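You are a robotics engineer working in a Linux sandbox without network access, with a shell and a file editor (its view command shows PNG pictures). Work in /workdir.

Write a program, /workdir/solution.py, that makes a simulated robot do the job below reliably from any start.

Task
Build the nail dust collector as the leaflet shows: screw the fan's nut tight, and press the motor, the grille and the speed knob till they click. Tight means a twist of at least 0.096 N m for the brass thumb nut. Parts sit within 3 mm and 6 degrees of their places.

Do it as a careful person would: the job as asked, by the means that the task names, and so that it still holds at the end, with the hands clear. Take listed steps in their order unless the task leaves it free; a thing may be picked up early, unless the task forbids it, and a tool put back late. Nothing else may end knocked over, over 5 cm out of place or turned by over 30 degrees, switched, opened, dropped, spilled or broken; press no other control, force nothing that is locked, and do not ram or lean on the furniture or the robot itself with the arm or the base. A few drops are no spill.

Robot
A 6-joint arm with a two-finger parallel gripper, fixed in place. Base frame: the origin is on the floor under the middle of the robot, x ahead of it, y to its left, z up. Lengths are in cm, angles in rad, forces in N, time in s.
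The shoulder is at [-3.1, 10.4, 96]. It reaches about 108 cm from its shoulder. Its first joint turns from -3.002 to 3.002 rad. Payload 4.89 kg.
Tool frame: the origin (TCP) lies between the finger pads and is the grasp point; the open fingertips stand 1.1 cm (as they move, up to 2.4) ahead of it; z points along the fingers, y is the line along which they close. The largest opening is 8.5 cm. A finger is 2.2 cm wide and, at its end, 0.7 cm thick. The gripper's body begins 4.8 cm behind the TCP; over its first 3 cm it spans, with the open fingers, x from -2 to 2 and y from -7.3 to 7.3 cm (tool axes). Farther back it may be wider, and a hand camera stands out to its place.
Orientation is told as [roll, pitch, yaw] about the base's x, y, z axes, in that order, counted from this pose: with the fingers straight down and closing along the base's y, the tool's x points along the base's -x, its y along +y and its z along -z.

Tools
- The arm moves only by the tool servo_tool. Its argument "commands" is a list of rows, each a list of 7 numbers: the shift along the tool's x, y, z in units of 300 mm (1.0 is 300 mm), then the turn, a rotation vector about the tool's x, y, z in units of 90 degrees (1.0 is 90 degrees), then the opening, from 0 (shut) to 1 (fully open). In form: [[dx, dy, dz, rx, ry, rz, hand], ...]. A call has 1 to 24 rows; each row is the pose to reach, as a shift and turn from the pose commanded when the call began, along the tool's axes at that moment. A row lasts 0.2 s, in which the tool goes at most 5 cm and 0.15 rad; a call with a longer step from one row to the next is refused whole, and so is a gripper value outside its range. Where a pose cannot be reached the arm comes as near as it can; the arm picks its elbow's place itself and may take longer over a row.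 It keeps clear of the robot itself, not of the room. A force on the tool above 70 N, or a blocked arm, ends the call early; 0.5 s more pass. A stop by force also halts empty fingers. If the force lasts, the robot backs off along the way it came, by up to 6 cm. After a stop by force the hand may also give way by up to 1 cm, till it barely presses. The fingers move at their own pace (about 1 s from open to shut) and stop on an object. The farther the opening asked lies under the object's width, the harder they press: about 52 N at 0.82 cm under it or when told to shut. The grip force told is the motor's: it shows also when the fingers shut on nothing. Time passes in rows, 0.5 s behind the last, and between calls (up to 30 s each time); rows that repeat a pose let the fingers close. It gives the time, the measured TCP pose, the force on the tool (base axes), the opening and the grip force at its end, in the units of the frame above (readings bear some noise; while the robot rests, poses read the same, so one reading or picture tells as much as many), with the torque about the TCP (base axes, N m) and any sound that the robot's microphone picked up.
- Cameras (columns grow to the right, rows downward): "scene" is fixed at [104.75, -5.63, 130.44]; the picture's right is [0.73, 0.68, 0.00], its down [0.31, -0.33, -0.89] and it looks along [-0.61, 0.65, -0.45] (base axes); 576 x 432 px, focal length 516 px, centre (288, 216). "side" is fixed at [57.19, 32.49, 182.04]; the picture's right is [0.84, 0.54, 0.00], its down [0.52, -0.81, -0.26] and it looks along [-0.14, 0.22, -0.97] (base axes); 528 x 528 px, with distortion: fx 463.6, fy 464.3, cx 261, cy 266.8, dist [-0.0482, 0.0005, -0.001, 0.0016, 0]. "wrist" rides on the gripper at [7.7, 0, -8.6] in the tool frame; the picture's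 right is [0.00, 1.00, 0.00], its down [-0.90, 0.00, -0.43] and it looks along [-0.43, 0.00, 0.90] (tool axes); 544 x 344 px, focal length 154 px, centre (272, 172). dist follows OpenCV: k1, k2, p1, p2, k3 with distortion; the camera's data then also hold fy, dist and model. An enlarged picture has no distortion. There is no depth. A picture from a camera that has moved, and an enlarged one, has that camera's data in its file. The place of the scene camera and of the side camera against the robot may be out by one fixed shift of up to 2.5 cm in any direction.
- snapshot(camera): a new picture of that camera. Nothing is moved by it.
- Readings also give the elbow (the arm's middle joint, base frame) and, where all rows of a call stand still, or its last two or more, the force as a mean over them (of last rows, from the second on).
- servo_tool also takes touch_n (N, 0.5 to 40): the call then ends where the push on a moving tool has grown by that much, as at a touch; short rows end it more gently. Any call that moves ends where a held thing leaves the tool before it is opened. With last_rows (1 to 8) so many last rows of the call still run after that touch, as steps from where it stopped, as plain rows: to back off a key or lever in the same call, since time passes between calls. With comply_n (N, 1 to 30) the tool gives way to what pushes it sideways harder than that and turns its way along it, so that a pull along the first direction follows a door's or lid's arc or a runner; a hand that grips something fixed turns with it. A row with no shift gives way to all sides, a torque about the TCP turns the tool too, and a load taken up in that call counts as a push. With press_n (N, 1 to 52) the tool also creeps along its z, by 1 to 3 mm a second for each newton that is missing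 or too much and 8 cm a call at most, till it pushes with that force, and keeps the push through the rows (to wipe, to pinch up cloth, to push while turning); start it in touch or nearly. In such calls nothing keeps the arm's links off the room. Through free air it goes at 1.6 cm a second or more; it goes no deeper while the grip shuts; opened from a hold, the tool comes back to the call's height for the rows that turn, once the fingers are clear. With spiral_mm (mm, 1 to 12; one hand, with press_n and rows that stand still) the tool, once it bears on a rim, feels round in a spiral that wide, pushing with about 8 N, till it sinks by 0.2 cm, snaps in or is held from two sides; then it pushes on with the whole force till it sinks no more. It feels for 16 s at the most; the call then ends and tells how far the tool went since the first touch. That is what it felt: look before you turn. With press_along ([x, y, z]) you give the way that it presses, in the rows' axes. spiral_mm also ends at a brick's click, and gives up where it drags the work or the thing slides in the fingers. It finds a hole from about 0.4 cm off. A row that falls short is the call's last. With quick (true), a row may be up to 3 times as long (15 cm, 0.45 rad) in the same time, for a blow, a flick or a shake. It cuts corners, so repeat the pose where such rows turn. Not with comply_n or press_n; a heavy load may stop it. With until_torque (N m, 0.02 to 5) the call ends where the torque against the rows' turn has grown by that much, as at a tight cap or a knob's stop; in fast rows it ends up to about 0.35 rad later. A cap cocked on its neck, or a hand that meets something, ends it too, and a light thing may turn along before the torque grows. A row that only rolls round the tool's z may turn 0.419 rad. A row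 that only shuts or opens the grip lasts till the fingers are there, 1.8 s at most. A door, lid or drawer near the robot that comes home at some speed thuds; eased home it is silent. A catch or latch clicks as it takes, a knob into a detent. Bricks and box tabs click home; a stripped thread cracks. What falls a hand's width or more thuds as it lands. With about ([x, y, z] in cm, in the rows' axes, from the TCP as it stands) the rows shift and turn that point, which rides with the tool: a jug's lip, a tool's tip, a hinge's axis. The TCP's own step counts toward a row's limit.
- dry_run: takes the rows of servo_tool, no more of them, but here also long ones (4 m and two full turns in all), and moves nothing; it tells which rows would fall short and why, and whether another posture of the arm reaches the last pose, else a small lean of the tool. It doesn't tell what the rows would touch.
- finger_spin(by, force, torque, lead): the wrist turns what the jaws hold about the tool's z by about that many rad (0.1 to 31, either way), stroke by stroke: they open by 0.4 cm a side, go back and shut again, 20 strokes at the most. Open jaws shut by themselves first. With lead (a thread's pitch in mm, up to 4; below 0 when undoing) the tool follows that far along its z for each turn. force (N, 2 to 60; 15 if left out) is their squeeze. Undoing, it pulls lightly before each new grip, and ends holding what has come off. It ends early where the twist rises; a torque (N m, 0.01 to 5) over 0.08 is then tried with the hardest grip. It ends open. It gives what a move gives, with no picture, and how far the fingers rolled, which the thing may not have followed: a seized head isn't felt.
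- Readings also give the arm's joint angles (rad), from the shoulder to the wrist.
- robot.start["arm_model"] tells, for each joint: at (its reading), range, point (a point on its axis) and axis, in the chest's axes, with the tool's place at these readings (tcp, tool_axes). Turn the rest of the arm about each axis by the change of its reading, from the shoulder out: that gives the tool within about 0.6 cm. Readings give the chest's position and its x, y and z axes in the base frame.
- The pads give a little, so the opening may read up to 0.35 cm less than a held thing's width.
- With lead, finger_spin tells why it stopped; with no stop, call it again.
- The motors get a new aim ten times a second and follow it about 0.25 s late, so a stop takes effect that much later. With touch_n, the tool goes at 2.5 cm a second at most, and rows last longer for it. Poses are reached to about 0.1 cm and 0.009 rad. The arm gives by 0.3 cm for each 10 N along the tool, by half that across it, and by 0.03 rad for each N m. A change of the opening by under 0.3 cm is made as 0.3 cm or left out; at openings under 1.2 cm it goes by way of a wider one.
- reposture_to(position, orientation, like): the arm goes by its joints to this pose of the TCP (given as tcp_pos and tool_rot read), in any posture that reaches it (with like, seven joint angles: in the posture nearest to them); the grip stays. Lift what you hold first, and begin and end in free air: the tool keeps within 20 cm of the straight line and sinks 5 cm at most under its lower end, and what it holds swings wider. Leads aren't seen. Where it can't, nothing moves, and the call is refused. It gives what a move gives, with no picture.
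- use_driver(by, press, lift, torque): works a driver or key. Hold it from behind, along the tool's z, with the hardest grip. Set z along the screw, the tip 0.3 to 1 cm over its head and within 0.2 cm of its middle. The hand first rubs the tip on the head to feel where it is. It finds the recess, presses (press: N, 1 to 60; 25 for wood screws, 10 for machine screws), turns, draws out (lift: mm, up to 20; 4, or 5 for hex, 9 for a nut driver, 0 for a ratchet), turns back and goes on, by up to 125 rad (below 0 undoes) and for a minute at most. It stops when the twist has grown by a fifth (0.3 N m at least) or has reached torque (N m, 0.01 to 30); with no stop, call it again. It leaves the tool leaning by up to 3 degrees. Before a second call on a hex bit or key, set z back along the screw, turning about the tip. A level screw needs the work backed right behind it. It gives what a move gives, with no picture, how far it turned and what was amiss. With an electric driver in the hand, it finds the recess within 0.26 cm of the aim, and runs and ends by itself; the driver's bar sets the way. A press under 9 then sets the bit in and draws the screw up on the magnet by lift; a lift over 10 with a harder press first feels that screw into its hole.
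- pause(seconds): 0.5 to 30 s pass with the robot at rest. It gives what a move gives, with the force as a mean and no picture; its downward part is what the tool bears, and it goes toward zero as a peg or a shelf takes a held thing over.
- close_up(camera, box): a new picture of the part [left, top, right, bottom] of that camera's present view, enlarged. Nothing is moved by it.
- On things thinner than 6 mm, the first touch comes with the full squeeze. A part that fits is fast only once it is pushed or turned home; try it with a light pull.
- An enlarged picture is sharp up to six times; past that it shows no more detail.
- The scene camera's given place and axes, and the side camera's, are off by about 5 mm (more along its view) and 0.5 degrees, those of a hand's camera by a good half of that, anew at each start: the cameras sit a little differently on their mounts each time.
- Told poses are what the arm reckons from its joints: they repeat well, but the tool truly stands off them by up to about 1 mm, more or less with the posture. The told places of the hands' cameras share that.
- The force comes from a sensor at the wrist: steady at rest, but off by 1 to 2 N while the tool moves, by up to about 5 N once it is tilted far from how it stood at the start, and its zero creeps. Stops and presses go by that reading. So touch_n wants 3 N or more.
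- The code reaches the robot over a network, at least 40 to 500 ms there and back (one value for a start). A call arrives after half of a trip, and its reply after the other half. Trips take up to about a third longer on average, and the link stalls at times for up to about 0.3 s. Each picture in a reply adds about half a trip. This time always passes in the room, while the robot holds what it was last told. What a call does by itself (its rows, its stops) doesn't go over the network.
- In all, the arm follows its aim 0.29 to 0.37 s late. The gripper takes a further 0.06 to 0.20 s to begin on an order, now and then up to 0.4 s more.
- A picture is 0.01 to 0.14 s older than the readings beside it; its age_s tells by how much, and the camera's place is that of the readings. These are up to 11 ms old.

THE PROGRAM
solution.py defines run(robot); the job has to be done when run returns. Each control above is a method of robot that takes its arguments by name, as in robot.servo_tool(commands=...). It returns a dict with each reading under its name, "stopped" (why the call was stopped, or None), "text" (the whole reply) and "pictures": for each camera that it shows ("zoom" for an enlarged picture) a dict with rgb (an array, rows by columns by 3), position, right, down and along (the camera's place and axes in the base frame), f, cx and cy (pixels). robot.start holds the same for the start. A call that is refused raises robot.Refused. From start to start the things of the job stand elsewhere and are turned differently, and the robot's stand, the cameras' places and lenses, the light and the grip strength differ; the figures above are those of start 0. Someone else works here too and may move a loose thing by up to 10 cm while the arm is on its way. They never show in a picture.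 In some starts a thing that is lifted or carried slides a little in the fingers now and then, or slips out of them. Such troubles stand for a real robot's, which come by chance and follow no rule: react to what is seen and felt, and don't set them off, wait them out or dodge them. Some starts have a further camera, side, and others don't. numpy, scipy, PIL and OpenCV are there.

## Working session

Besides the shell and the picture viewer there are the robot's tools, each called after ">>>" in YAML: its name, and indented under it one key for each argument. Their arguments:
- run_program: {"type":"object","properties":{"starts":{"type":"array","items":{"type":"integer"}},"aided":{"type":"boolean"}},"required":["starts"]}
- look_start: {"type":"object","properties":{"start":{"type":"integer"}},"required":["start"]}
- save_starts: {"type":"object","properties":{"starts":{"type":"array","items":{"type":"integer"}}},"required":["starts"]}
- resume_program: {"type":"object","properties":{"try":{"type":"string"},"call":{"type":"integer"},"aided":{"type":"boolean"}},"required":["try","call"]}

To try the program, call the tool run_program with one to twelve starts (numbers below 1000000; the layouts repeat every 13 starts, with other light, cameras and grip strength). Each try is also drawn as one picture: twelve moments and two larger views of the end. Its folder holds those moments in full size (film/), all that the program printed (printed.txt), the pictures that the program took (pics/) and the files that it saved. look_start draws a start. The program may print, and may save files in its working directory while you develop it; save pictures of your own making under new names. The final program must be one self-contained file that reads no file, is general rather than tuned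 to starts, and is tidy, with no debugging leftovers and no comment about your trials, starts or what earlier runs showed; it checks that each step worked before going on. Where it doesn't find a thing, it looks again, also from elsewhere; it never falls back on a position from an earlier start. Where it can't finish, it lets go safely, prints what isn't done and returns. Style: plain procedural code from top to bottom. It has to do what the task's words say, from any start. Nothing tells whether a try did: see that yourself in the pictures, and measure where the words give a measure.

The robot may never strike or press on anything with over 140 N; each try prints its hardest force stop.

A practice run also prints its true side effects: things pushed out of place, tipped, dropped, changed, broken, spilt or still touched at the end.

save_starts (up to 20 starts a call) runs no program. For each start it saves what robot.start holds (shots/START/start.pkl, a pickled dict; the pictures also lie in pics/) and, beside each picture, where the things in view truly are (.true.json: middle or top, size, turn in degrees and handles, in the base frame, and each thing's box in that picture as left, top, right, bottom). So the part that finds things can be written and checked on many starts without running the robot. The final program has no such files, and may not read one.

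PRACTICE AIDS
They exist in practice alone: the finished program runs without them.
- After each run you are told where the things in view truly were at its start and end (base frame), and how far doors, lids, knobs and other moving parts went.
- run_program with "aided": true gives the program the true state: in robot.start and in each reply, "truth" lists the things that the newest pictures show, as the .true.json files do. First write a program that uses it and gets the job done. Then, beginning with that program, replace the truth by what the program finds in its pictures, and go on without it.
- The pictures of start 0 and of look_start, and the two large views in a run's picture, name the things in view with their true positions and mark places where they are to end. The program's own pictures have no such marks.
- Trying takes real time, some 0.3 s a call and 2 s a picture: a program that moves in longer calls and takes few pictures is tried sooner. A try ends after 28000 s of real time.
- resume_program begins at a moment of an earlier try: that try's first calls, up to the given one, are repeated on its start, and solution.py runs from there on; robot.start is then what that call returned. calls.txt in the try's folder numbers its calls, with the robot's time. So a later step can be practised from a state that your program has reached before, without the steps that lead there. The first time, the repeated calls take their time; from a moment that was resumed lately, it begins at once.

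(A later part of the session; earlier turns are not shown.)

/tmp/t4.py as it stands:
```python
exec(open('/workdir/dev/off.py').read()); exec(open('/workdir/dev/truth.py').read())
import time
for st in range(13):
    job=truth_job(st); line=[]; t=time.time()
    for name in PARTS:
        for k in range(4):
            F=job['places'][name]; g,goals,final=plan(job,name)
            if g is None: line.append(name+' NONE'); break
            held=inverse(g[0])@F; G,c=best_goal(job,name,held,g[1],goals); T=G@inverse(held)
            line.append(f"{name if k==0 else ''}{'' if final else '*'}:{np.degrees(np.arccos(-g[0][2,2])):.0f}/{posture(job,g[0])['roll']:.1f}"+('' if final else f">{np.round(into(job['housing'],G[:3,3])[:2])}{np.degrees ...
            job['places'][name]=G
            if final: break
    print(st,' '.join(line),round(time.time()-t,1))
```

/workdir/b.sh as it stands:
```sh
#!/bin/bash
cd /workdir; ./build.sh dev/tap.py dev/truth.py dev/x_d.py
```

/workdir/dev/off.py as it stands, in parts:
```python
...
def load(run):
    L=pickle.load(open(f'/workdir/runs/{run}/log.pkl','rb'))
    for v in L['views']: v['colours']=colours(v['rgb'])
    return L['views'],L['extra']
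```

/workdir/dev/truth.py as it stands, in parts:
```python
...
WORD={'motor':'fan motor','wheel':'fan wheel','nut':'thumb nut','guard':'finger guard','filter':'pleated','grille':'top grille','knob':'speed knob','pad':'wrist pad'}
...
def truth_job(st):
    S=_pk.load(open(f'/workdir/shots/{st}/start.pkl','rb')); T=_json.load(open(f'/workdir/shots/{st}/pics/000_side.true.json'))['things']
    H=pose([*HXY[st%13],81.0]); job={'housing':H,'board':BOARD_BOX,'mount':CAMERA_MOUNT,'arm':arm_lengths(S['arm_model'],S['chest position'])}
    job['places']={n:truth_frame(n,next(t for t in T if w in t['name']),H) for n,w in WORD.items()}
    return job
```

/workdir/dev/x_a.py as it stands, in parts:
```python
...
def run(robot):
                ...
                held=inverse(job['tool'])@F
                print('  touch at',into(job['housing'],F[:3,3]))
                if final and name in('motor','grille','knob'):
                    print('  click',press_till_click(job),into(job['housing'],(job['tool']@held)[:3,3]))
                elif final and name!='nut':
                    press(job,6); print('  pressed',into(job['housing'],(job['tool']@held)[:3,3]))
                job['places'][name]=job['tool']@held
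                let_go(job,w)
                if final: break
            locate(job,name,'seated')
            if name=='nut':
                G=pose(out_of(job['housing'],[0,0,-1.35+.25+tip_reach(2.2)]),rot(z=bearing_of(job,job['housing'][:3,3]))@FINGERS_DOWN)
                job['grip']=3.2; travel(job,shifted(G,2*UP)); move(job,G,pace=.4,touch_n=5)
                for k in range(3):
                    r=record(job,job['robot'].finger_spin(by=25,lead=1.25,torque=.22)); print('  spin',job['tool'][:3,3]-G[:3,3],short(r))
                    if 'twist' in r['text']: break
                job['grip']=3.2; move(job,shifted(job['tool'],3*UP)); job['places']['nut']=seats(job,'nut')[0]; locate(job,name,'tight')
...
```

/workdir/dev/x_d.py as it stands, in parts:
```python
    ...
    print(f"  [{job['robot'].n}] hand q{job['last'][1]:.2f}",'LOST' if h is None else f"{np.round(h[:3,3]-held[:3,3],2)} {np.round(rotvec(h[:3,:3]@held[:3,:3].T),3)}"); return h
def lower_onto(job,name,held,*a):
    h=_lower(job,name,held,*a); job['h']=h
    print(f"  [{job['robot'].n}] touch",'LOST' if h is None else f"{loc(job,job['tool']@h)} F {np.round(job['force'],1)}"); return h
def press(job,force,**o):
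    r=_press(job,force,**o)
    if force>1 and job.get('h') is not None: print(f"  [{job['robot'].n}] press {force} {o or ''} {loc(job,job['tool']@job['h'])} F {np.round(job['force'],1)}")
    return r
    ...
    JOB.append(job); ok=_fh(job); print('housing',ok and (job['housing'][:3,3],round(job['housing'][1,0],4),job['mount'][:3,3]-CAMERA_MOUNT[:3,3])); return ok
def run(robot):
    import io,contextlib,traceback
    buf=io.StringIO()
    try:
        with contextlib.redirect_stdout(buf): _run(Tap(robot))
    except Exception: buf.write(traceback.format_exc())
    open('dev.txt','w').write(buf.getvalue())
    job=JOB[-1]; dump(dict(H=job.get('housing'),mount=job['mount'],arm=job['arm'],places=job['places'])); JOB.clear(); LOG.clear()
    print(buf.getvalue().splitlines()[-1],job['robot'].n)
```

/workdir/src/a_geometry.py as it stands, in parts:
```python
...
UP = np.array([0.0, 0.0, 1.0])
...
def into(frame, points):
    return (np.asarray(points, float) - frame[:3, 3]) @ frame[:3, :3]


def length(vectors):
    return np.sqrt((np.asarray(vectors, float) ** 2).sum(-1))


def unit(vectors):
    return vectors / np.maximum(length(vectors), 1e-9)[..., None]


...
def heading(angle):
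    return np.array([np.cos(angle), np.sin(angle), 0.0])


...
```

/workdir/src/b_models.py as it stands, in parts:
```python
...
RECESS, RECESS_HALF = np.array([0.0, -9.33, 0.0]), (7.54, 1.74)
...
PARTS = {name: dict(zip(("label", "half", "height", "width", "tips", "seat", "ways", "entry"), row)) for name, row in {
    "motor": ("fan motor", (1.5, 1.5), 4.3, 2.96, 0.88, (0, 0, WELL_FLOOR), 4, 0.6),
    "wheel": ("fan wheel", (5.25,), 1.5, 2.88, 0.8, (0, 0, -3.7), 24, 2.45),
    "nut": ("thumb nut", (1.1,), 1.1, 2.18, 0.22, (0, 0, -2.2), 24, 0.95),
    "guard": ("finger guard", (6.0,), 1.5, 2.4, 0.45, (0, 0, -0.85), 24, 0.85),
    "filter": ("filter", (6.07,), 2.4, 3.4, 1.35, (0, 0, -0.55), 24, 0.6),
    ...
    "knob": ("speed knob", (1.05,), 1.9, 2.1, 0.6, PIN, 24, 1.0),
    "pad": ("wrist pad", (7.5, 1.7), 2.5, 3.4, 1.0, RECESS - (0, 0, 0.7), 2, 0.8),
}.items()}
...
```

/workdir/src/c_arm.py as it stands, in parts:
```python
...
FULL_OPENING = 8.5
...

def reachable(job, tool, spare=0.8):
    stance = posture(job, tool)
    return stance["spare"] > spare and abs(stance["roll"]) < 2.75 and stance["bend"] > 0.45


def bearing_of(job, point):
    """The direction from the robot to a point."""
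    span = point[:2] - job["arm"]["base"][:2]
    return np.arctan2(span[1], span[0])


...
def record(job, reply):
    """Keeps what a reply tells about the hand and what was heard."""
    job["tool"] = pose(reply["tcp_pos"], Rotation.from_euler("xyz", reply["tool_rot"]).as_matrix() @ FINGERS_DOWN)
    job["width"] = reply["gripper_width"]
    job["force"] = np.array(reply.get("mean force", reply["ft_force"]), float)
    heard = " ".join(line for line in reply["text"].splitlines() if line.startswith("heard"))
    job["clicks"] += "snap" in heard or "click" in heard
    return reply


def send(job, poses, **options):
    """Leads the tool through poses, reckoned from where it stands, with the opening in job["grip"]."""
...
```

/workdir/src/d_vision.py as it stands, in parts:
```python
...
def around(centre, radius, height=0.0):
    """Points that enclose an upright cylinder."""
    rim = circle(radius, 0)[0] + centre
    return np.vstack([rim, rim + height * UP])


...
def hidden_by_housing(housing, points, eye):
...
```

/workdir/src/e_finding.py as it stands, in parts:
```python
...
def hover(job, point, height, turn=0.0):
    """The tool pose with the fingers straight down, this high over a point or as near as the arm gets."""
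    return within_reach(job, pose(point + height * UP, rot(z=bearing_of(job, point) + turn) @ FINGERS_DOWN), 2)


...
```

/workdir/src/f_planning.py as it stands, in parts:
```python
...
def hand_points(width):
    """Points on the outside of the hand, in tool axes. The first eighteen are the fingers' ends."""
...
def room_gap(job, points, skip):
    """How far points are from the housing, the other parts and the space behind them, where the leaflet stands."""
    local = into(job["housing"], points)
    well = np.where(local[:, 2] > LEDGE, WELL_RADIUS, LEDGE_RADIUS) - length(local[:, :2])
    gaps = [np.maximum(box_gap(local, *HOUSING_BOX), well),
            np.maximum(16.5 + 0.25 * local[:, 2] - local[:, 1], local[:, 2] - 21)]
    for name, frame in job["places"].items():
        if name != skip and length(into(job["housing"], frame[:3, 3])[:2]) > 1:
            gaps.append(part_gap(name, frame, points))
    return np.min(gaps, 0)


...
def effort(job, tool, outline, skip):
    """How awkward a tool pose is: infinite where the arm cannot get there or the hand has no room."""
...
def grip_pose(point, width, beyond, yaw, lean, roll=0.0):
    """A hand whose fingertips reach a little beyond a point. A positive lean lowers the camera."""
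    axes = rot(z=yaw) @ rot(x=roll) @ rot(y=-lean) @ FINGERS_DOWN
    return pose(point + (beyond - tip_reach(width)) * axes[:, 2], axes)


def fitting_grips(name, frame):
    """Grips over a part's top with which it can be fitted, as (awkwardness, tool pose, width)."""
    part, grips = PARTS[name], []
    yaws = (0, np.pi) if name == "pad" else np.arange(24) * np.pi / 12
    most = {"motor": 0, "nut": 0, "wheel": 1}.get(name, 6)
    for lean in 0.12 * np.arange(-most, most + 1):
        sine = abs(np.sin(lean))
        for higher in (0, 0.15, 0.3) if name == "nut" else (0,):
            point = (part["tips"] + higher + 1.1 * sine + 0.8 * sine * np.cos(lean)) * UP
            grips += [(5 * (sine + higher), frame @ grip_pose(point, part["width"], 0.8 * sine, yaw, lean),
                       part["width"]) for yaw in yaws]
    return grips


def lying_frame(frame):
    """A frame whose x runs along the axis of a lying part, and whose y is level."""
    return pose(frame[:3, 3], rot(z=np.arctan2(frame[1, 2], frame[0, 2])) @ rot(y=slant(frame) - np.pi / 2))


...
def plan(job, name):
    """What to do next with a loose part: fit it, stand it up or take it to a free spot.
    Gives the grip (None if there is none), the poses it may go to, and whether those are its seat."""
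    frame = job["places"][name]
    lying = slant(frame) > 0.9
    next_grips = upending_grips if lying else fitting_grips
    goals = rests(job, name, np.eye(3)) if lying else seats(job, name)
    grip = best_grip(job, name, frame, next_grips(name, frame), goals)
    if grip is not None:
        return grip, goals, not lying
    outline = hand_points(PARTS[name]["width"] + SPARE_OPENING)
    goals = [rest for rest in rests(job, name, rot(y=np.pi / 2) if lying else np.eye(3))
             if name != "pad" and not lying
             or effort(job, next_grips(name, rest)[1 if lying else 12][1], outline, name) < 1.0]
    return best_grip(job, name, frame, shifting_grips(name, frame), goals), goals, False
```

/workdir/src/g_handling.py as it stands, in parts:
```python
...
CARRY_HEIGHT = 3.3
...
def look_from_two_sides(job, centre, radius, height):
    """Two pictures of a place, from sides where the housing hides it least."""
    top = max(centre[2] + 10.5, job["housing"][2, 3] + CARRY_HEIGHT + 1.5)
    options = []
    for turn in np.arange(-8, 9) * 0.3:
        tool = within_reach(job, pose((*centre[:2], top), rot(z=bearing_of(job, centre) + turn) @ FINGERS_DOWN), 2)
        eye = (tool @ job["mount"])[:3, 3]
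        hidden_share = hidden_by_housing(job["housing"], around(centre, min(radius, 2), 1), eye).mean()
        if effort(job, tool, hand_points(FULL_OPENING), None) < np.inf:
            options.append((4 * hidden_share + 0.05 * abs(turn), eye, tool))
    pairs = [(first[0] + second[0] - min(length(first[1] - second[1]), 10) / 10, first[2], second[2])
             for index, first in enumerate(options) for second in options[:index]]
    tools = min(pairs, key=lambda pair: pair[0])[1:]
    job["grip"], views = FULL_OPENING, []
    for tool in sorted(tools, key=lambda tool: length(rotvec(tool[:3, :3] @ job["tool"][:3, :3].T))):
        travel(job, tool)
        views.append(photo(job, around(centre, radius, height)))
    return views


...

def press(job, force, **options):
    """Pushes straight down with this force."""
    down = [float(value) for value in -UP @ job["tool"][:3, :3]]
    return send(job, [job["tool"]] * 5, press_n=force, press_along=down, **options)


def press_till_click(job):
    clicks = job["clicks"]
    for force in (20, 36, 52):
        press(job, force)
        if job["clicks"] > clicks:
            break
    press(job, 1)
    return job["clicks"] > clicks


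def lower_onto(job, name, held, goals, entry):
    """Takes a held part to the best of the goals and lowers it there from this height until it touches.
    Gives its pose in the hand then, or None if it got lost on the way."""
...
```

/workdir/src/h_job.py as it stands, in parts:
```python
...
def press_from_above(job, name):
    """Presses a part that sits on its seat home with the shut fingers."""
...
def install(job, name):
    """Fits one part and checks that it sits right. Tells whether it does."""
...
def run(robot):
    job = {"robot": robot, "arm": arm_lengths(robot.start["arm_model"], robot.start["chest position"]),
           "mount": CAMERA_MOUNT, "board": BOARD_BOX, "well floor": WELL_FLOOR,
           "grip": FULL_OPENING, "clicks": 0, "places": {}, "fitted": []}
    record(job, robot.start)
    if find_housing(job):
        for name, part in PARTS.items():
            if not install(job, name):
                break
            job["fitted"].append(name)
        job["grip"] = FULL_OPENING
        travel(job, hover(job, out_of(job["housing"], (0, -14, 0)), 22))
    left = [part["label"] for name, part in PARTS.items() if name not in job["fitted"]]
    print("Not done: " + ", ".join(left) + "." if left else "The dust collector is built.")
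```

```bash
cd /workdir; cat runs/014_start0/dev.txt | cut -c1-170; for s in 2 3 4; do echo == $s; grep -v "pick ok\|press 7 \|press 20\|plan" runs/014_start$s/dev.txt | sed "s/array//; s/'err', //" | cut -c1-130 | grep -i "housing\|false\|fail\|lost\|spiral\|survey\|stopped\|hand"; done
```

```text
housing (array([46.939, 70.72 , 80.877]), np.float64(-0.0012), array([ 0.083, -0.045, -0.899]))
[23] survey {}
[27] motor look True q0.82 at [  4.31 -25.47  -7.04] slant 0.00 ('err', array([-0.08,  0.05, -0.11]), 0)
  plan lean 0 roll -1.0 w 2.96 final
  [32] pick ok preq 0.80 w 3.0
  [34] hand q0.82 [0.03 0.   0.01] [ 0.002 -0.    -0.014]
  [36] touch [ 0.02  0.03 -5.48] F [ 0.1 -0.3 -0.2]
  [37] press 7  [ 0.02  0.03 -5.49] F [-0.4 -1.2  5.2]
  [38] press 20  [ 0.02  0.05 -5.5 ] F [-2.5 -4.3 16.9]
  [39] press 36  [ 0.05  0.06 -5.53] F [-5.3 -7.9 32.4]
    [40] servo5 {'press_n': 52} e=[ 0.03 -0.02 -0.25] a=0.007 F=[ -8.4 -11.4  46.5] w=2.96 heard: snap
  [40] press 52  [ 0.09  0.05 -5.78] F [ -8.4 -11.4  46.5]
[47] motor look True q0.70 at [ 0.03  0.   -5.65] slant 0.00 ('err', array([-0.03,  0.02, -0.22]), 0)
[51] wheel look True q0.86 at [-29.66 -17.19  -6.18] slant 0.00 ('err', array([ 0.05, -0.14, -0.05]), 0)
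  plan lean 0 roll 0.1 w 2.88 final
  [56] pick ok preq 0.86 w 2.81
  [58] hand q0.81 [-0.01  0.01 -0.06] [-0.011 -0.014  0.   ]
  [60] touch [-0.04  0.01 -3.57] F [ 0.4 -0.4  0.9]
  [61] press 7  [-0.03  0.03 -3.58] F [-1.6 -1.9  6. ]
[67] wheel look True q0.74 at [-0.02  0.02 -3.67] slant 0.00 ('err', array([ 0.02, -0.06, -0.14]), 0)
[71] nut look True q0.86 at [ 10.74 -17.71  -6.16] slant 0.00 ('err', array([-0.05, -0.  , -0.03]), 0)
  plan lean 0 roll -0.7 w 2.18 final
  [76] pick ok preq 0.84 w 2.2
  [78] hand q0.80 [-0.01 -0.01 -0.05] [ 0.011 -0.002  0.   ]
  [80] touch [ 0.   -0.03 -1.33] F [ 0.  -0.4  0.1]
[87] nut look True q0.78 at [ 0.06 -0.   -1.44] slant 0.00 ('err', array([-0.1 ,  0.02, -0.11]), 0)
  [90] spin tips [ 0.03  -0.02  -1.253] fingers rolled: 12.497 | strokes: 6
  [92] spin tips [ 0.03   0.01  -1.703] fingers rolled: 12.497 | strokes: 6
  [94] spin tips [ 0.03  -0.03  -1.763] fingers rolled: 10.507 | strokes: 6 | stopped: the twist at the wrist rose to the torque asked for
  [96] spin tips [ 0.01  -0.01  -1.813] fingers rolled: 0.262 | strokes: 2 | stopped: the twist at the wrist rose to the torque asked for
[101] nut look True q0.84 at [ 0.07  0.02 -2.18] slant 0.04 ('err', array([-0.02,  0.04, -0.16]), 0)
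[105] guard look True q0.92 at [26.84  3.61 -6.18] slant 0.00 ('err', array([-0.01,  0.1 , -0.05]), 0)
  plan lean 28 roll -0.1 w 2.4 final
  [110] pick ok preq 0.80 w 2.39
  [112] hand q0.82 [ 0.07  0.   -0.09] [ 0.001  0.002 -0.   ]
  [114] touch [-0.01 -0.02 -0.79] F [ 0.3 -0.6 -0.4]
  [115] press 7  [ 0.01  0.01 -0.8 ] F [-0.3 -1.6  5.9]
[121] guard look True q0.87 at [ 0.03  0.02 -0.85] slant 0.00 ('err', array([-0.13,  0.04, -0.02]), 0)
[125] filter look True q0.90 at [-20.89   2.25  -6.21] slant 0.00 ('err', array([-0.05, -0.  , -0.13]), 0)
  plan lean 0 roll 0.1 w 3.4 final
  [130] pick ok preq 0.90 w 3.34
  [132] hand q0.83 [ 0.03 -0.   -0.02] [-0.    -0.004 -0.   ]
  [134] touch [-0.02  0.02 -0.56] F [ 0.3 -0.5  0.1]
  [135] press 7  [-0.01  0.04 -0.57] F [-0.7 -1.8  6.3]
[141] filter look True q0.91 at [ 0.02  0.04 -0.59] slant 0.00 ('err', array([-0.04, -0.04, -0.11]), 0)
[145] grille look True q0.88 at [ 24.62 -18.85  -6.2 ] slant 0.00 ('err', array([-0.06,  0.04, -0.13]), 0)
  plan lean 0 roll -0.0 w 4.2 final
  [150] pick ok preq 0.89 w 4.14
  [152] hand q0.84 [-0.01  0.02 -0.02] [ 0.008 -0.006 -0.   ]
  [154] touch [-0.    0.01  0.19] F [ 0.  -0.3  0. ]
  [155] press 7  [0.01 0.03 0.15] F [-0.8 -0.7  5.5]
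  [156] press 20  [0.04 0.09 0.12] F [-2.5 -2.8 17. ]
    [157] servo5 {'press_n': 36} e=[-0.03 -0.02 -0.38] a=0.007 F=[-3.7 -4.5 29.8] w=4.14 heard: snap
  [157] press 36  [ 0.03  0.06 -0.26] F [-3.7 -4.5 29.8]
[164] grille look True q0.87 at [ 0.05  0.03 -0.01] slant 0.00 ('err', array([-0.12,  0.04, -0.13]), 0)
[168] knob look True q0.79 at [13.33 -4.08 -6.22] slant 0.00 ('err', array([-0.03,  0.02, -0.09]), 0)
  plan lean 7 roll 0.7 w 2.1 final
  [173] pick ok preq 0.75 w 2.05
  [175] hand q0.87 [ 0.01 -0.01  0.03] [0.011 0.007 0.001]
  [177] touch [8.25 5.09 0.77] F [ 0.8 -0.8  0.1]
  [178] press 7  [8.23 5.06 0.09] F [ 0.1 -1.8  4.1]
    [179] servo5 {'press_n': 20} e=[ 0.   -0.03 -0.13] a=0.004 F=[-3.5 -5.5 16.9] w=2.05 heard: snap
  [179] press 20  [ 8.22  5.03 -0.04] F [-3.5 -5.5 16.9]
[186] knob look True q0.87 at [ 8.23  5.04 -0.01] slant 0.00 ('err', array([-0.13,  0.05, -0.19]), 0)
[190] pad look True q0.85 at [-10.04 -19.68  -6.24] slant 0.00 ('err', array([-0.03, -0.05, -0.12]), 0)
  plan lean 0 roll 0.2 w 3.4 final
  [195] pick ok preq 0.76 w 3.38
  [197] hand q0.72 [0.07 0.   0.22] [0.    0.017 0.001]
  [199] touch [ 0.   -9.32 -0.64] F [-0.4 -1.1 -0.9]
  [200] press 7  [-0.01 -9.3  -0.89] F [-0.4 -1.9  4.8]
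    [201] servo3  e=[-0.01 -0.04 -0.01] a=0.002 F=[-0.4 -3.1 -0.2] w=4.29 heard: pop
[206] pad look True q0.86 at [ 0.03 -9.3  -0.85] slant 0.00 ('err', array([-0.15,  0.02, -0.22]), 0)
The dust collector is built.
== 2
housing (([46.99 , 60.633, 80.937]), np.float64(0.0001), array([ 0.087, -0.053,  0.324]))
[23] survey {}
  [35] hand q0.70 [-0.13  0.01  0.16] [0.009 0.    0.003]
  [50] hand q0.76 [-0.09  0.01  0.05] [-0.005  0.005 -0.001]
  [65] hand q0.77 [-0.04 -0.02  0.01] [ 0.006 -0.009  0.019]
    [69] servo5 {'press_n': 7, 'spiral_mm': 3} e=[-0.01  0.01 -0.32] a=0.012 F=[-2.1 -0.2  5.7] w=2.96 the tool went since the fir
  [90] hand q0.76 [-0.03  0.02 -0.02] [-0.013 -0.017 -0.   ]
  [110] hand q0.77 [-0.02 -0.01 -0.06] [ 0.001 -0.01  -0.   ]
  [126] spin tips [ 0.01   0.05  -1.863] fingers rolled: 9.931 | strokes: 7 | stopped: the twist at the wrist rose to the torque a
  [128] spin tips [ 0.01   0.03  -1.833] fingers rolled: 0.087 | strokes: 2 | stopped: the twist at the wrist rose to the torque a
  [144] hand q0.80 [ 0.02 -0.    0.02] [ 0.005 -0.005 -0.   ]
  [164] hand q0.81 [ 0.01 -0.01 -0.05] [ 0.001 -0.003 -0.   ]
  [184] hand q0.82 [0.02 0.02 0.02] [ 0.003 -0.002  0.   ]
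  [207] hand q0.93 [-0.09  0.01  0.05] [-0.005  0.001  0.   ]
  [230] hand q0.63 [0.09 0.01 0.43] [0.    0.013 0.003]
== 3
housing (([42.012, 65.68 , 80.937]), np.float64(0.0), array([ 0.5  ,  0.123, -0.341]))
[23] survey {'knob': 2, 'motor': 2}
    [36] servo7  e=[-0.06  0.03  0.54] a=0.006 F=[ 1.8  0.5 -0.8] w=0.2 stopped in row 7: the held thing left the tool; the comman
  [36] touch LOST
[40] motor look False q0.00 at [-13.86  -5.74  -4.67] slant 1.58 (([ 4.73,  8.75, -0.66]), 0)
[46] survey {'motor': 3}
  [57] hand q0.79 [-0.02 -0.    0.05] [0.004 0.001 0.019]
  [80] hand q0.77 [-0.03  0.   -0.07] [-0.009 -0.015 -0.   ]
  [100] hand q0.79 [ 0.06 -0.01 -0.04] [ 0.009 -0.02  -0.   ]
  [116] spin tips [-0.03  -0.02  -1.813] fingers rolled: 10.385 | strokes: 6 | stopped: the twist at the wrist rose to the torque 
  [118] spin tips [-0.01  -0.01  -1.773] fingers rolled: 0.122 | strokes: 2 | stopped: the twist at the wrist rose to the torque a
  [134] hand q0.74 [-0.    0.01  0.2 ] [-0.005 -0.021  0.   ]
  [154] hand q0.81 [ 0.01 -0.01 -0.04] [ 0.001 -0.001 -0.   ]
  [174] hand q0.81 [ 0.01 -0.1   0.28] [ 0.062 -0.007  0.   ]
  [197] hand q0.89 [-0.09 -0.    0.08] [ 0.002  0.009 -0.   ]
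  [220] hand q0.77 [0.01 0.01 0.2 ] [0.001 0.02  0.002]
== 4
housing (([41.958, 75.74 , 80.977]), np.float64(0.0031), array([ 0.008,  0.031, -0.26 ]))
[23] survey {'motor': 2}
  [35] hand q0.87 [-0.2   0.01  0.17] [ 0.001  0.038 -0.001]
  [51] hand q0.75 [-0.02  0.02 -0.07] [-0.003 -0.025  0.003]
  [66] hand q0.84 [ 0.    0.02 -0.  ] [ 0.002 -0.006 -0.01 ]
  [89] hand q0.82 [-0.01  0.01 -0.  ] [-0.001 -0.013 -0.   ]
  [109] hand q0.73 [ 0.    0.02 -0.01] [-0.008 -0.006 -0.001]
  [125] spin tips [-0.04   0.01  -1.853] fingers rolled: 9.983 | strokes: 6 | stopped: the twist at the wrist rose to the torque a
  [127] spin tips [-0.05   0.01  -1.883] fingers rolled: 0.0 | strokes: 2 | stopped: the twist at the wrist rose to the torque ask
  [138] pick FAILED preq 0.16 w 3.56
[142] guard look False q0.12 at [24.51  4.01 -6.16] slant 0.00 (([5.46, 2.53, 0.07]), 0)
[148] survey {}
  [159] hand q0.85 [ 0.02  0.01 -0.03] [0.    0.002 0.   ]
  [179] hand q0.81 [ 0.01  0.01 -0.05] [-0.002 -0.007 -0.   ]
  [199] hand q0.85 [ 0.02  0.04 -0.01] [ 0.005 -0.003 -0.   ]
  [223] hand q0.92 [-0.06  0.01  0.04] [ 0.006 -0.005 -0.001]
  [245] hand q0.70 [0.04 0.02 0.18] [ 0.002  0.017 -0.002]
```

View /workdir/runs/014_start0/film.png

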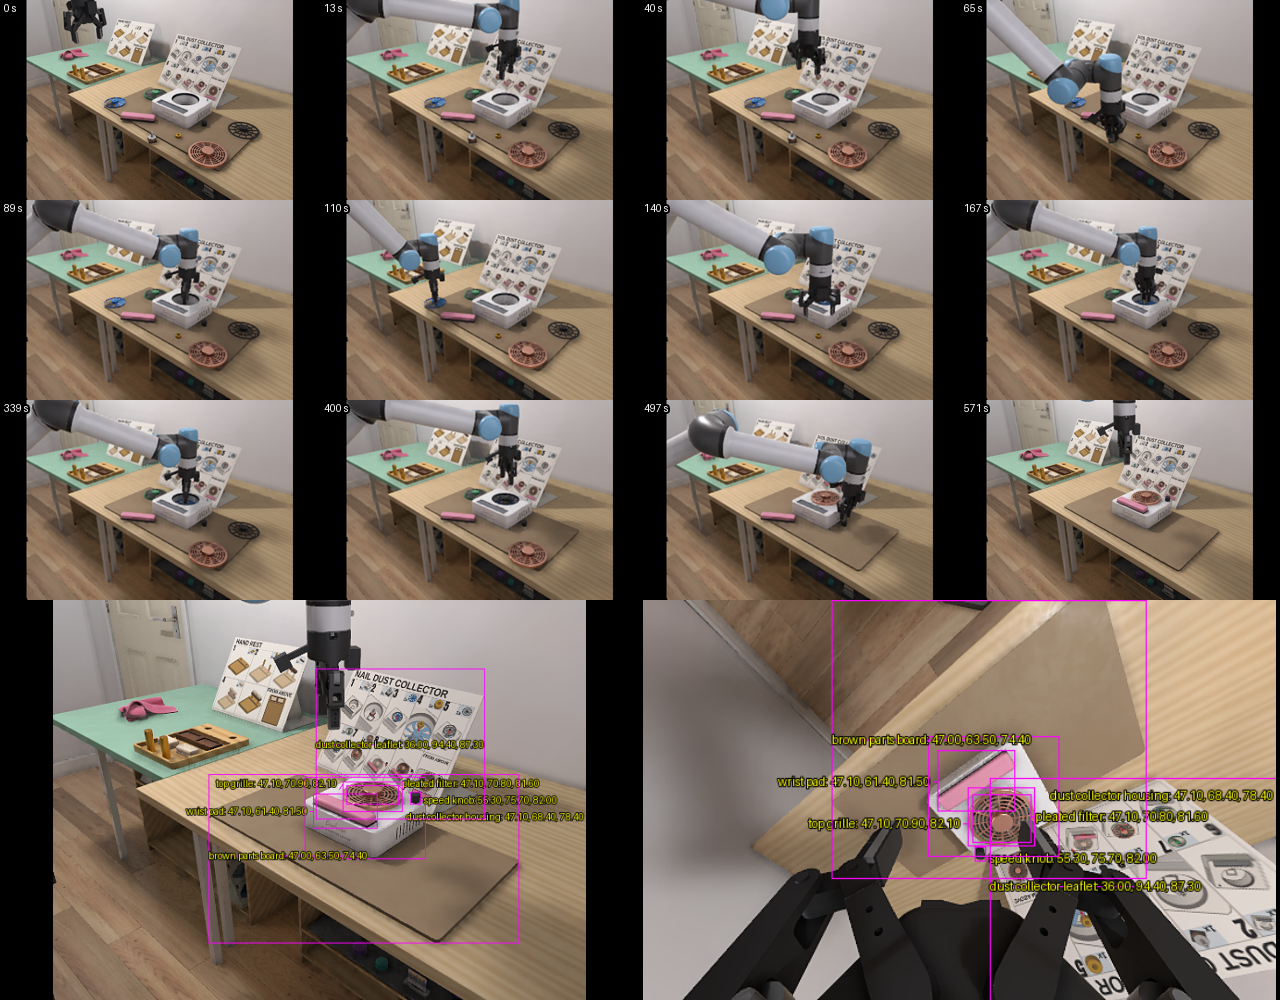

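```bash
cd /workdir && grep -n "heard" runs/014_start*/dev.txt | grep -v snap | cut -c1-220; echo; grep -B1 "heard: snap" runs/014_start*/dev.txt | grep snap | cut -c1-130; echo; sed -n 3,16p runs/014_start3/dev.txt | cut -c1-260; echo;  sed -n 3,24p runs/014_start2/dev.txt | cut -c1-330; tail -8 runs/014_start2/dev.txt; tail -8 runs/014_start3/dev.txt;
```

```text
runs/014_start0/dev.txt:71:    [201] servo3  e=[-0.01 -0.04 -0.01] a=0.002 F=[-0.4 -3.1 -0.2] w=4.29 heard: pop

runs/014_start0/dev.txt:    [40] servo5 {'press_n': 52} e=[ 0.03 -0.02 -0.25] a=0.007 F=[ -8.4 -11.4  46.5] w=2.96 heard: snap
runs/014_start0/dev.txt:    [157] servo5 {'press_n': 36} e=[-0.03 -0.02 -0.38] a=0.007 F=[-3.7 -4.5 29.8] w=4.14 heard: snap
runs/014_start0/dev.txt:    [179] servo5 {'press_n': 20} e=[ 0.   -0.03 -0.13] a=0.004 F=[-3.5 -5.5 16.9] w=2.05 heard: snap
runs/014_start2/dev.txt:    [72] servo5 {'press_n': 52} e=[ 0.04  0.   -0.28] a=0.006 F=[ -7.7 -10.3  45.6] w=2.92 heard: snap
runs/014_start2/dev.txt:    [189] servo5 {'press_n': 36} e=[ 0.05  0.02 -0.39] a=0.007 F=[-4.2 -5.6 29. ] w=4.08 heard: snap
runs/014_start2/dev.txt:    [212] servo5 {'press_n': 36} e=[-0.02 -0.02 -0.13] a=0.004 F=[-6.4 -7.2 32. ] w=2.04 heard: snap
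runs/014_start3/dev.txt:    [62] servo5 {'press_n': 36} e=[-0.02  0.   -0.11] a=0.002 F=[-4.  -5.8 31.3] w=2.92 heard: snap
runs/014_start3/dev.txt:    [179] servo5 {'press_n': 36} e=[-0.02 -0.03 -0.11] a=0.006 F=[-4.3 -5.  31. ] w=4.05 heard: snap
runs/014_start3/dev.txt:    [202] servo5 {'press_n': 36} e=[-0.04 -0.02 -0.11] a=0.003 F=[-6.3 -5.6 31.9] w=2.05 heard: snap
runs/014_start4/dev.txt:    [71] servo5 {'press_n': 36} e=[-0.02 -0.01 -0.1 ] a=0.000 F=[-3.  -6.6 31.5] w=3.01 heard: snap
runs/014_start4/dev.txt:    [205] servo5 {'press_n': 52} e=[-0.04 -0.03 -0.07] a=0.003 F=[-6.3 -7.8 47.2] w=4.19 heard: snap
runs/014_start4/dev.txt:    [227] servo5 {'press_n': 20} e=[-0.01 -0.04 -0.12] a=0.003 F=[-3.4 -4.6 16.5] w=2.08 heard: snap

[27] motor look True q0.76 at [-13.86  -5.74  -4.67] slant 1.58 ('err', array([ 0.03, -0.05, -0.06]), 91)
  plan lean 34 roll -1.4 w 4.3 REST
  [33] pick ok preq 0.80 w 4.28
    [36] servo7  e=[-0.06  0.03  0.54] a=0.006 F=[ 1.8  0.5 -0.8] w=0.2 stopped in row 7: the held thing left the tool; the commanded pose is now the measured one
  [36] touch LOST
[40] motor look False q0.00 at [-13.86  -5.74  -4.67] slant 1.58 ('err', array([ 4.73,  8.75, -0.66]), 0)
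[46] survey {'motor': 3}
[50] motor look True q0.82 at [-17.61 -12.57  -6.13] slant 0.00 ('err', array([0.  , 0.01, 0.05]), 0)
  plan lean 0 roll 0.3 w 2.96 final
  [55] pick ok preq 0.78 w 2.92
  [57] hand q0.79 [-0.02 -0.    0.05] [0.004 0.001 0.019]
  [59] touch [ 0.02  0.   -5.2 ] F [ 0.1  0.9 -1.4]
  [60] press 7  [ 0.04  0.03 -5.44] F [-0.2 -0.1  4.8]
  [61] press 20  [ 0.05  0.03 -5.46] F [-1.4 -2.6 16.9]

[27] motor look True q0.75 at [-17.77  -9.55  -4.71] slant 1.59 ('err', array([ 0.01, -0.07, -0.12]), 91)
  plan lean 1 roll 0.1 w 2.96 REST
  [32] pick ok preq 0.77 w 2.92
  [35] hand q0.70 [-0.13  0.01  0.16] [0.009 0.    0.003]
  [37] touch [-17.96  -5.18  -4.82] F [0.4 0.4 0.5]
[43] motor look True q0.75 at [-17.89  -5.19  -4.7 ] slant 1.60 ('err', array([ 0.05, -0.06, -0.12]), 91)
  plan lean 30 roll 1.1 w 2.96 REST
  [48] pick ok preq 0.73 w 2.96
  [50] hand q0.76 [-0.09  0.01  0.05] [-0.005  0.005 -0.001]
  [52] touch [  1.66 -19.54  -6.13] F [ 3.9  0.8 -2.9]
[58] motor look True q0.78 at [  1.64 -19.54  -6.18] slant 0.00 ('err', array([-0.07, -0.1 ,  0.  ]), 0)
  plan lean 0 roll -0.2 w 2.96 final
  [63] pick ok preq 0.78 w 2.96
  [65] hand q0.77 [-0.04 -0.02  0.01] [ 0.006 -0.009  0.019]
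  [67] touch [ 0.   -0.02 -5.13] F [0.6 0.1 0. ]
  [68] press 7  [ 0.01 -0.01 -5.14] F [-0.5 -1.4  5.2]
    [69] servo5 {'press_n': 7, 'spiral_mm': 3} e=[-0.01  0.01 -0.32] a=0.012 F=[-2.1 -0.2  5.7] w=2.96 the tool went since the first touch: [-0.03, -0.01, -0.32] | stopped in row 5: it sank and bears again, or is held from two sides; the commanded pose is now the measured one
  [69] press 7 {'spiral_mm': 3} [ 0.03  0.01 -5.46] F [-2.1 -0.2  5.7]
  [70] press 20  [ 0.05  0.02 -5.48] F [-2.8 -3.  15. ]
  [71] press 36  [ 0.07  0.04 -5.5 ] F [-6.4 -6.9 32. ]
    [72] servo5 {'press_n': 52} e=[ 0.04  0.   -0.28] a=0.006 F=[ -7.7 -10.3  45.6] w=2.92 heard: snap
  [72] press 52  [ 0.11  0.06 -5.78] F [ -7.7 -10.3  45.6]
[223] pad look True q0.80 at [-13.9  -20.38  -6.23] slant 0.00 ('err', array([-0.01, -0.05, -0.04]), 0)
  plan lean 0 roll 1.3 w 3.4 final
  [228] pick ok preq 0.78 w 3.4
  [230] hand q0.63 [0.09 0.01 0.43] [0.    0.013 0.003]
  [232] touch [-0.06 -9.27 -0.6 ] F [-0.6  0.7 -1.2]
  [233] press 7  [-0.01 -9.25 -0.92] F [-0.8 -0.8  4.4]
[239] pad look True q0.90 at [ 0.01 -9.31 -0.83] slant 0.00 ('err', array([-0.1 , -0.08, -0.15]), 0)
The dust collector is built.
[213] pad look True q0.95 at [ -6.55 -18.31  -6.19] slant 0.04 ('err', array([-0.06,  0.02, -0.  ]), 0)
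  plan lean 2 roll 0.7 w 3.4 final
  [218] pick ok preq 0.81 w 3.45
  [220] hand q0.77 [0.01 0.01 0.2 ] [0.001 0.02  0.002]
  [222] touch [-0.01 -9.26 -0.55] F [-1.   1.2 -1.2]
  [223] press 7  [ 0.02 -9.28 -0.77] F [-2.3 -0.5  5.6]
[229] pad look True q0.83 at [ 0.05 -9.24 -0.81] slant 0.00 ('err', array([-0.03,  0.04, -0.12]), 0)
The dust collector is built.
```

```bash
cd /workdir && python3 - <<'EOF'
s=open('src/f_planning.py').read()
s=s.replace('''        if name != skip and length(into(job["housing"], frame[:3, 3])[:2]) > 1:
''','''        if name != skip and (name not in job["fitted"] or name in ("grille", "knob") and skip != "grille"):
''')
a=s.index('def fitting_grips'); b=s.index('def lying_frame')
s=s[:a]+'''def fitting_grips(name, frame):
    """Grips over a part's top with which it can be fitted, as (awkwardness, tool pose, width).
    The pad is taken near an end, where the fingers have room beside the grille."""
    part, grips = PARTS[name], []
    yaws = (0, np.pi) if name == "pad" else np.arange(24) * np.pi / 12
    most = {"motor": 0, "nut": 0, "wheel": 1}.get(name, 6)
    offsets = {"nut": [(0, 0), (0, 0.15), (0, 0.3)], "pad": [(-5.1, 0), (5.1, 0)]}.get(name, [(0, 0)])
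    for lean in sorted(0.12 * np.arange(-most, most + 1), key=abs):
        sine = abs(np.sin(lean))
        for aside, higher in offsets:
            point = np.array([aside, 0, part["tips"] + higher + 1.1 * sine + 0.8 * sine * np.cos(lean)])
            grips += [(5 * (sine + higher), frame @ grip_pose(point, part["width"], 0.8 * sine, yaw, lean),
                       part["width"]) for yaw in yaws]
    return grips


'''+s[b:]
s=s.replace('''next_grips(name, rest)[1 if lying else 12][1], outline, name) < 1.0]''','''next_grips(name, rest)[1][1], outline, name) < 1.0]''')
open('src/f_planning.py','w').write(s)

s=open('src/b_models.py').read()
s=s.replace('RECESS - (0, 0, 0.7), 2','RECESS - (0, 0, 0.78), 2').replace('2.5, 3.4, 1.0, RECESS','2.5, 3.4, 1.15, RECESS')
open('src/b_models.py','w').write(s)

s=open('src/c_arm.py').read()
s=s.replace('''    job["clicks"] += "snap" in heard or "click" in heard
''','''    job["clicks"] += "snap" in heard or "click" in heard
    job["pops"] += "pop" in heard
''')
a=s.index('def reachable'); b=s.index('def bearing_of')
s=s[:a]+s[b:]
open('src/c_arm.py','w').write(s)

s=open('src/g_handling.py').read()
a=s.index('def press(job'); b=s.index('def lower_onto')
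s=s[:a]+'''def press(job, force, **options):
    """Pushes down with this force. It aims a little toward the robot, since the arm gives outward under load."""
    way = unit(-UP - 0.14 * heading(bearing_of(job, job["tool"][:3, 3]))) if not options else -UP
    along = [float(value) for value in way @ job["tool"][:3, :3]]
    return send(job, [job["tool"]] * 5, press_n=force, press_along=along, **options)


def press_till_click(job):
    clicks = job["clicks"]
    for force in (20, 36, 52, 52):
        press(job, force)
        if job["clicks"] > clicks:
            break
    press(job, 1)
    return job["clicks"] > clicks


'''+s[b:]
open('src/g_handling.py','w').write(s)

s=open('src/h_job.py').read()
s=s.replace('''            if not install(job, name):
                break
            job["fitted"].append(name)
''','''            if not install(job, name):
                break
            job["fitted"].append(name)
            if not mend_catches(job):
                break
''').replace('"clicks": 0,','"clicks": 0, "pops": 0,')
s=s.replace('''def run(robot):''','''def mend_catches(job):
    """Presses home again what was heard to pop out of its catch. Tells whether all catches hold."""
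    for name in ("knob", "grille", "motor"):
        open_to_view = name in job["fitted"] and (name != "motor" or "guard" not in job["fitted"])
        if job["pops"] > 0 and open_to_view:
            job["pops"] -= press_from_above(job, name)
    return job["pops"] == 0


def run(robot):''')
open('src/h_job.py','w').write(s)
s=open('dev/truth.py').read()
s=s.replace("job={'housing':H,","job={'fitted':[],'housing':H,")
open('dev/truth.py','w').write(s)
s=open('dev/x_d.py').read()
s=s.replace('''    open('dev.txt','w')''','''    try:
        T=robot.snapshot(camera='wrist').get('truth'); TT={n:next((t for t in T or [] if w in t['name']),None) for n,w in {**WORD,'housing':'housing'}.items()}
        if TT['housing']: buf.write('END '+str(TT['housing']['centre'])+str(TT['housing']['yaw'])+' '+' '.join(f"{n}{np.round(np.array(t['centre'])-TT['housing']['centre']-[0,2.28,2.6],2)}{t['tilt']}" for n,t in TT.items() if t and n!='housing')+'\\n')
    except Exception: pass
    open('dev.txt','w')''').replace("print(buf.getvalue().splitlines()[-1],job['robot'].n)","print([l for l in buf.getvalue().splitlines() if not l.startswith('END')][-1],job['robot'].n)")
open('dev/x_d.py','w').write(s)
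EOF
sed -i "s/            if final: break/            if final: job['fitted'].append(name); break/" /tmp/t4.py; python3 /tmp/t4.py | sed 's/wheel.*knob/knob/'; ./b.sh
cat > ev.sh <<'EOF'
#!/bin/bash
# unusual events of a batch of runs
for d in $(ls -d /workdir/runs/$1_start* | sort -V); do echo "== ${d##*/} $(head -1 $d/dev.txt | sed 's/array//g; s/np.float64//' | cut -c9-60) snaps: $(grep 'heard: snap' $d/dev.txt | grep -o 'F=\[[^]]*\]' | tr -d '\n' | tr -s ' ')"
grep -v "spin tips\|heard: snap\|^housing\|^END\|^\[23\] survey" $d/dev.txt | sed "s/array//; s/'err', //; s/; the commanded pose is now the measured one//" | grep -i "false\|fail\|lost\|spiral_mm': 3} \[\|survey\|stopped\|heard\|Not done\|error\|None" | grep -v "spiral_mm': 3} e=" | cut -c1-${2:-150} | head -${3:-12}; done
EOF
chmod +x ev.sh
```

```text
0 motor:0/-0.9 knob:7/-2.4 pad:0/0.3 0.3
1 motor*:34/0.5>[  8. -20.]57/0.7 :0/-0.0 knob:14/-2.1 pad:0/0.9 0.4
2 motor*:1/0.1>[-18.   1.]0/-2.1 *:29/1.2>[  2. -20.]61/0.2 :0/-0.2 knob:0/0.0 pad:0/1.2 0.7
3 motor*:34/1.7>[-18.  -7.]34/-0.6 *:29/1.2>[-18. -16.]61/-0.2 :0/0.7 knob:0/0.7 pad:0/0.8 0.6
4 motor*:33/0.1>[-26.  -9.]34/2.5 *:29/-1.0>[-26. -12.]61/-0.4 :0/-0.1 knob:7/-1.1 pad:0/0.9 0.6
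5 motor*:33/0.2>[-18. -13.]34/2.2 *:29/-1.4>[-20. -16.]61/-0.2 :0/0.1 knob:0/0.3 pad:0/1.0 0.7
6 motor*:30/-1.4>[-18. -14.]61/-0.2 :0/0.1 knob:0/-0.1 pad:0/0.4 0.5
7 motor*:13/0.0>[-18.  -9.]0/-0.0 *:33/-0.0>[-28. -10.]57/0.6 :0/0.1 knob:14/-2.0 pad:7/0.9 0.5
8 motor*:1/-0.4>[-26.  -9.]0/-2.0 *:29/1.3>[-20. -20.]61/-0.2 :0/0.2 knob:14/-0.3 pad:0/0.8 0.6
9 motor*:18/1.0>[ 16. -13.]17/2.0 *:38/-1.2>[-28.  -6.]52/0.3 :0/-0.2 knob:0/-0.6 pad:0/1.4 0.7
10 motor:0/-0.4 knob:7/0.5 pad:41/0.7 0.4
11 motor*:16/0.1>[-16. -13.]17/-0.1 *:33/-0.2>[  6. -18.]57/0.6 :0/-0.7 knob:7/0.7 pad:0/0.1 0.5
12 motor*:1/-0.0>[ 16. -15.]0/2.0 *:33/-1.3>[-16. -10.]57/-0.6 :0/0.6 knob:0/-0.8 pad:0/0.6 0.6
```

```bash
cd /workdir && python3 - <<'EOF'
s=open('src/f_planning.py').read()
s=s.replace(''' or name in ("grille", "knob") and skip != "grille"):''',''' or name in ("grille", "knob")):''')
s=s.replace('{"motor": 0, "nut": 0, "wheel": 1}.get(name, 6)','{"motor": 0, "nut": 0, "wheel": 1, "pad": 2}.get(name, 6)')
open('src/f_planning.py','w').write(s)
s=open('src/g_handling.py').read()
a=s.index('    top = max(centre[2] + 10.5'); b=s.index('    pairs = [(first')
s=s[:a]+'''    top, options = max(centre[2] + 10.5, job["housing"][2, 3] + CARRY_HEIGHT + 1.5), []
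    for higher in range(0, 40, 4):
        for turn in np.arange(-8, 9) * 0.3 if len(options) < 3 else ():
            tool = hover(job, np.array([*centre[:2], top]), higher, turn)
            eye = (tool @ job["mount"])[:3, 3]
            hidden_share = hidden_by_housing(job["housing"], around(centre, min(radius, 2), 1), eye).mean()
            if effort(job, tool, hand_points(FULL_OPENING), None) < np.inf:
                options.append((4 * hidden_share + 0.05 * abs(turn), eye, tool))
'''+s[b:]
open('src/g_handling.py','w').write(s)
EOF
python3 /tmp/t4.py | sed 's/motor.*knob/knob/' | tr '\n' ';'; ./b.sh
```

```text
0 knob:7/-2.4 pad:0/0.3 0.3;1 knob:14/-2.1 pad:0/0.9 0.4;2 knob:0/0.0 pad:0/1.2 0.7;3 knob:0/0.7 pad:0/0.8 0.6;4 knob:7/-1.1 pad:0/0.9 0.6;5 knob:0/0.3 pad:0/1.0 0.7;6 knob:0/-0.1 pad:0/0.4 0.5;7 knob:14/-2.0 pad:7/0.9 0.6;8 knob:14/-0.3 pad:0/0.8 0.6;9 knob:0/-0.6 pad:0/1.4 0.7;10 knob:7/0.5 pad*:18/0.5>[-24. -15.]18/0.2 :0/0.4 0.6;11 knob:7/0.7 pad:0/0.1 0.5;12 knob:0/-0.8 pad:0/0.6 0.7;
```

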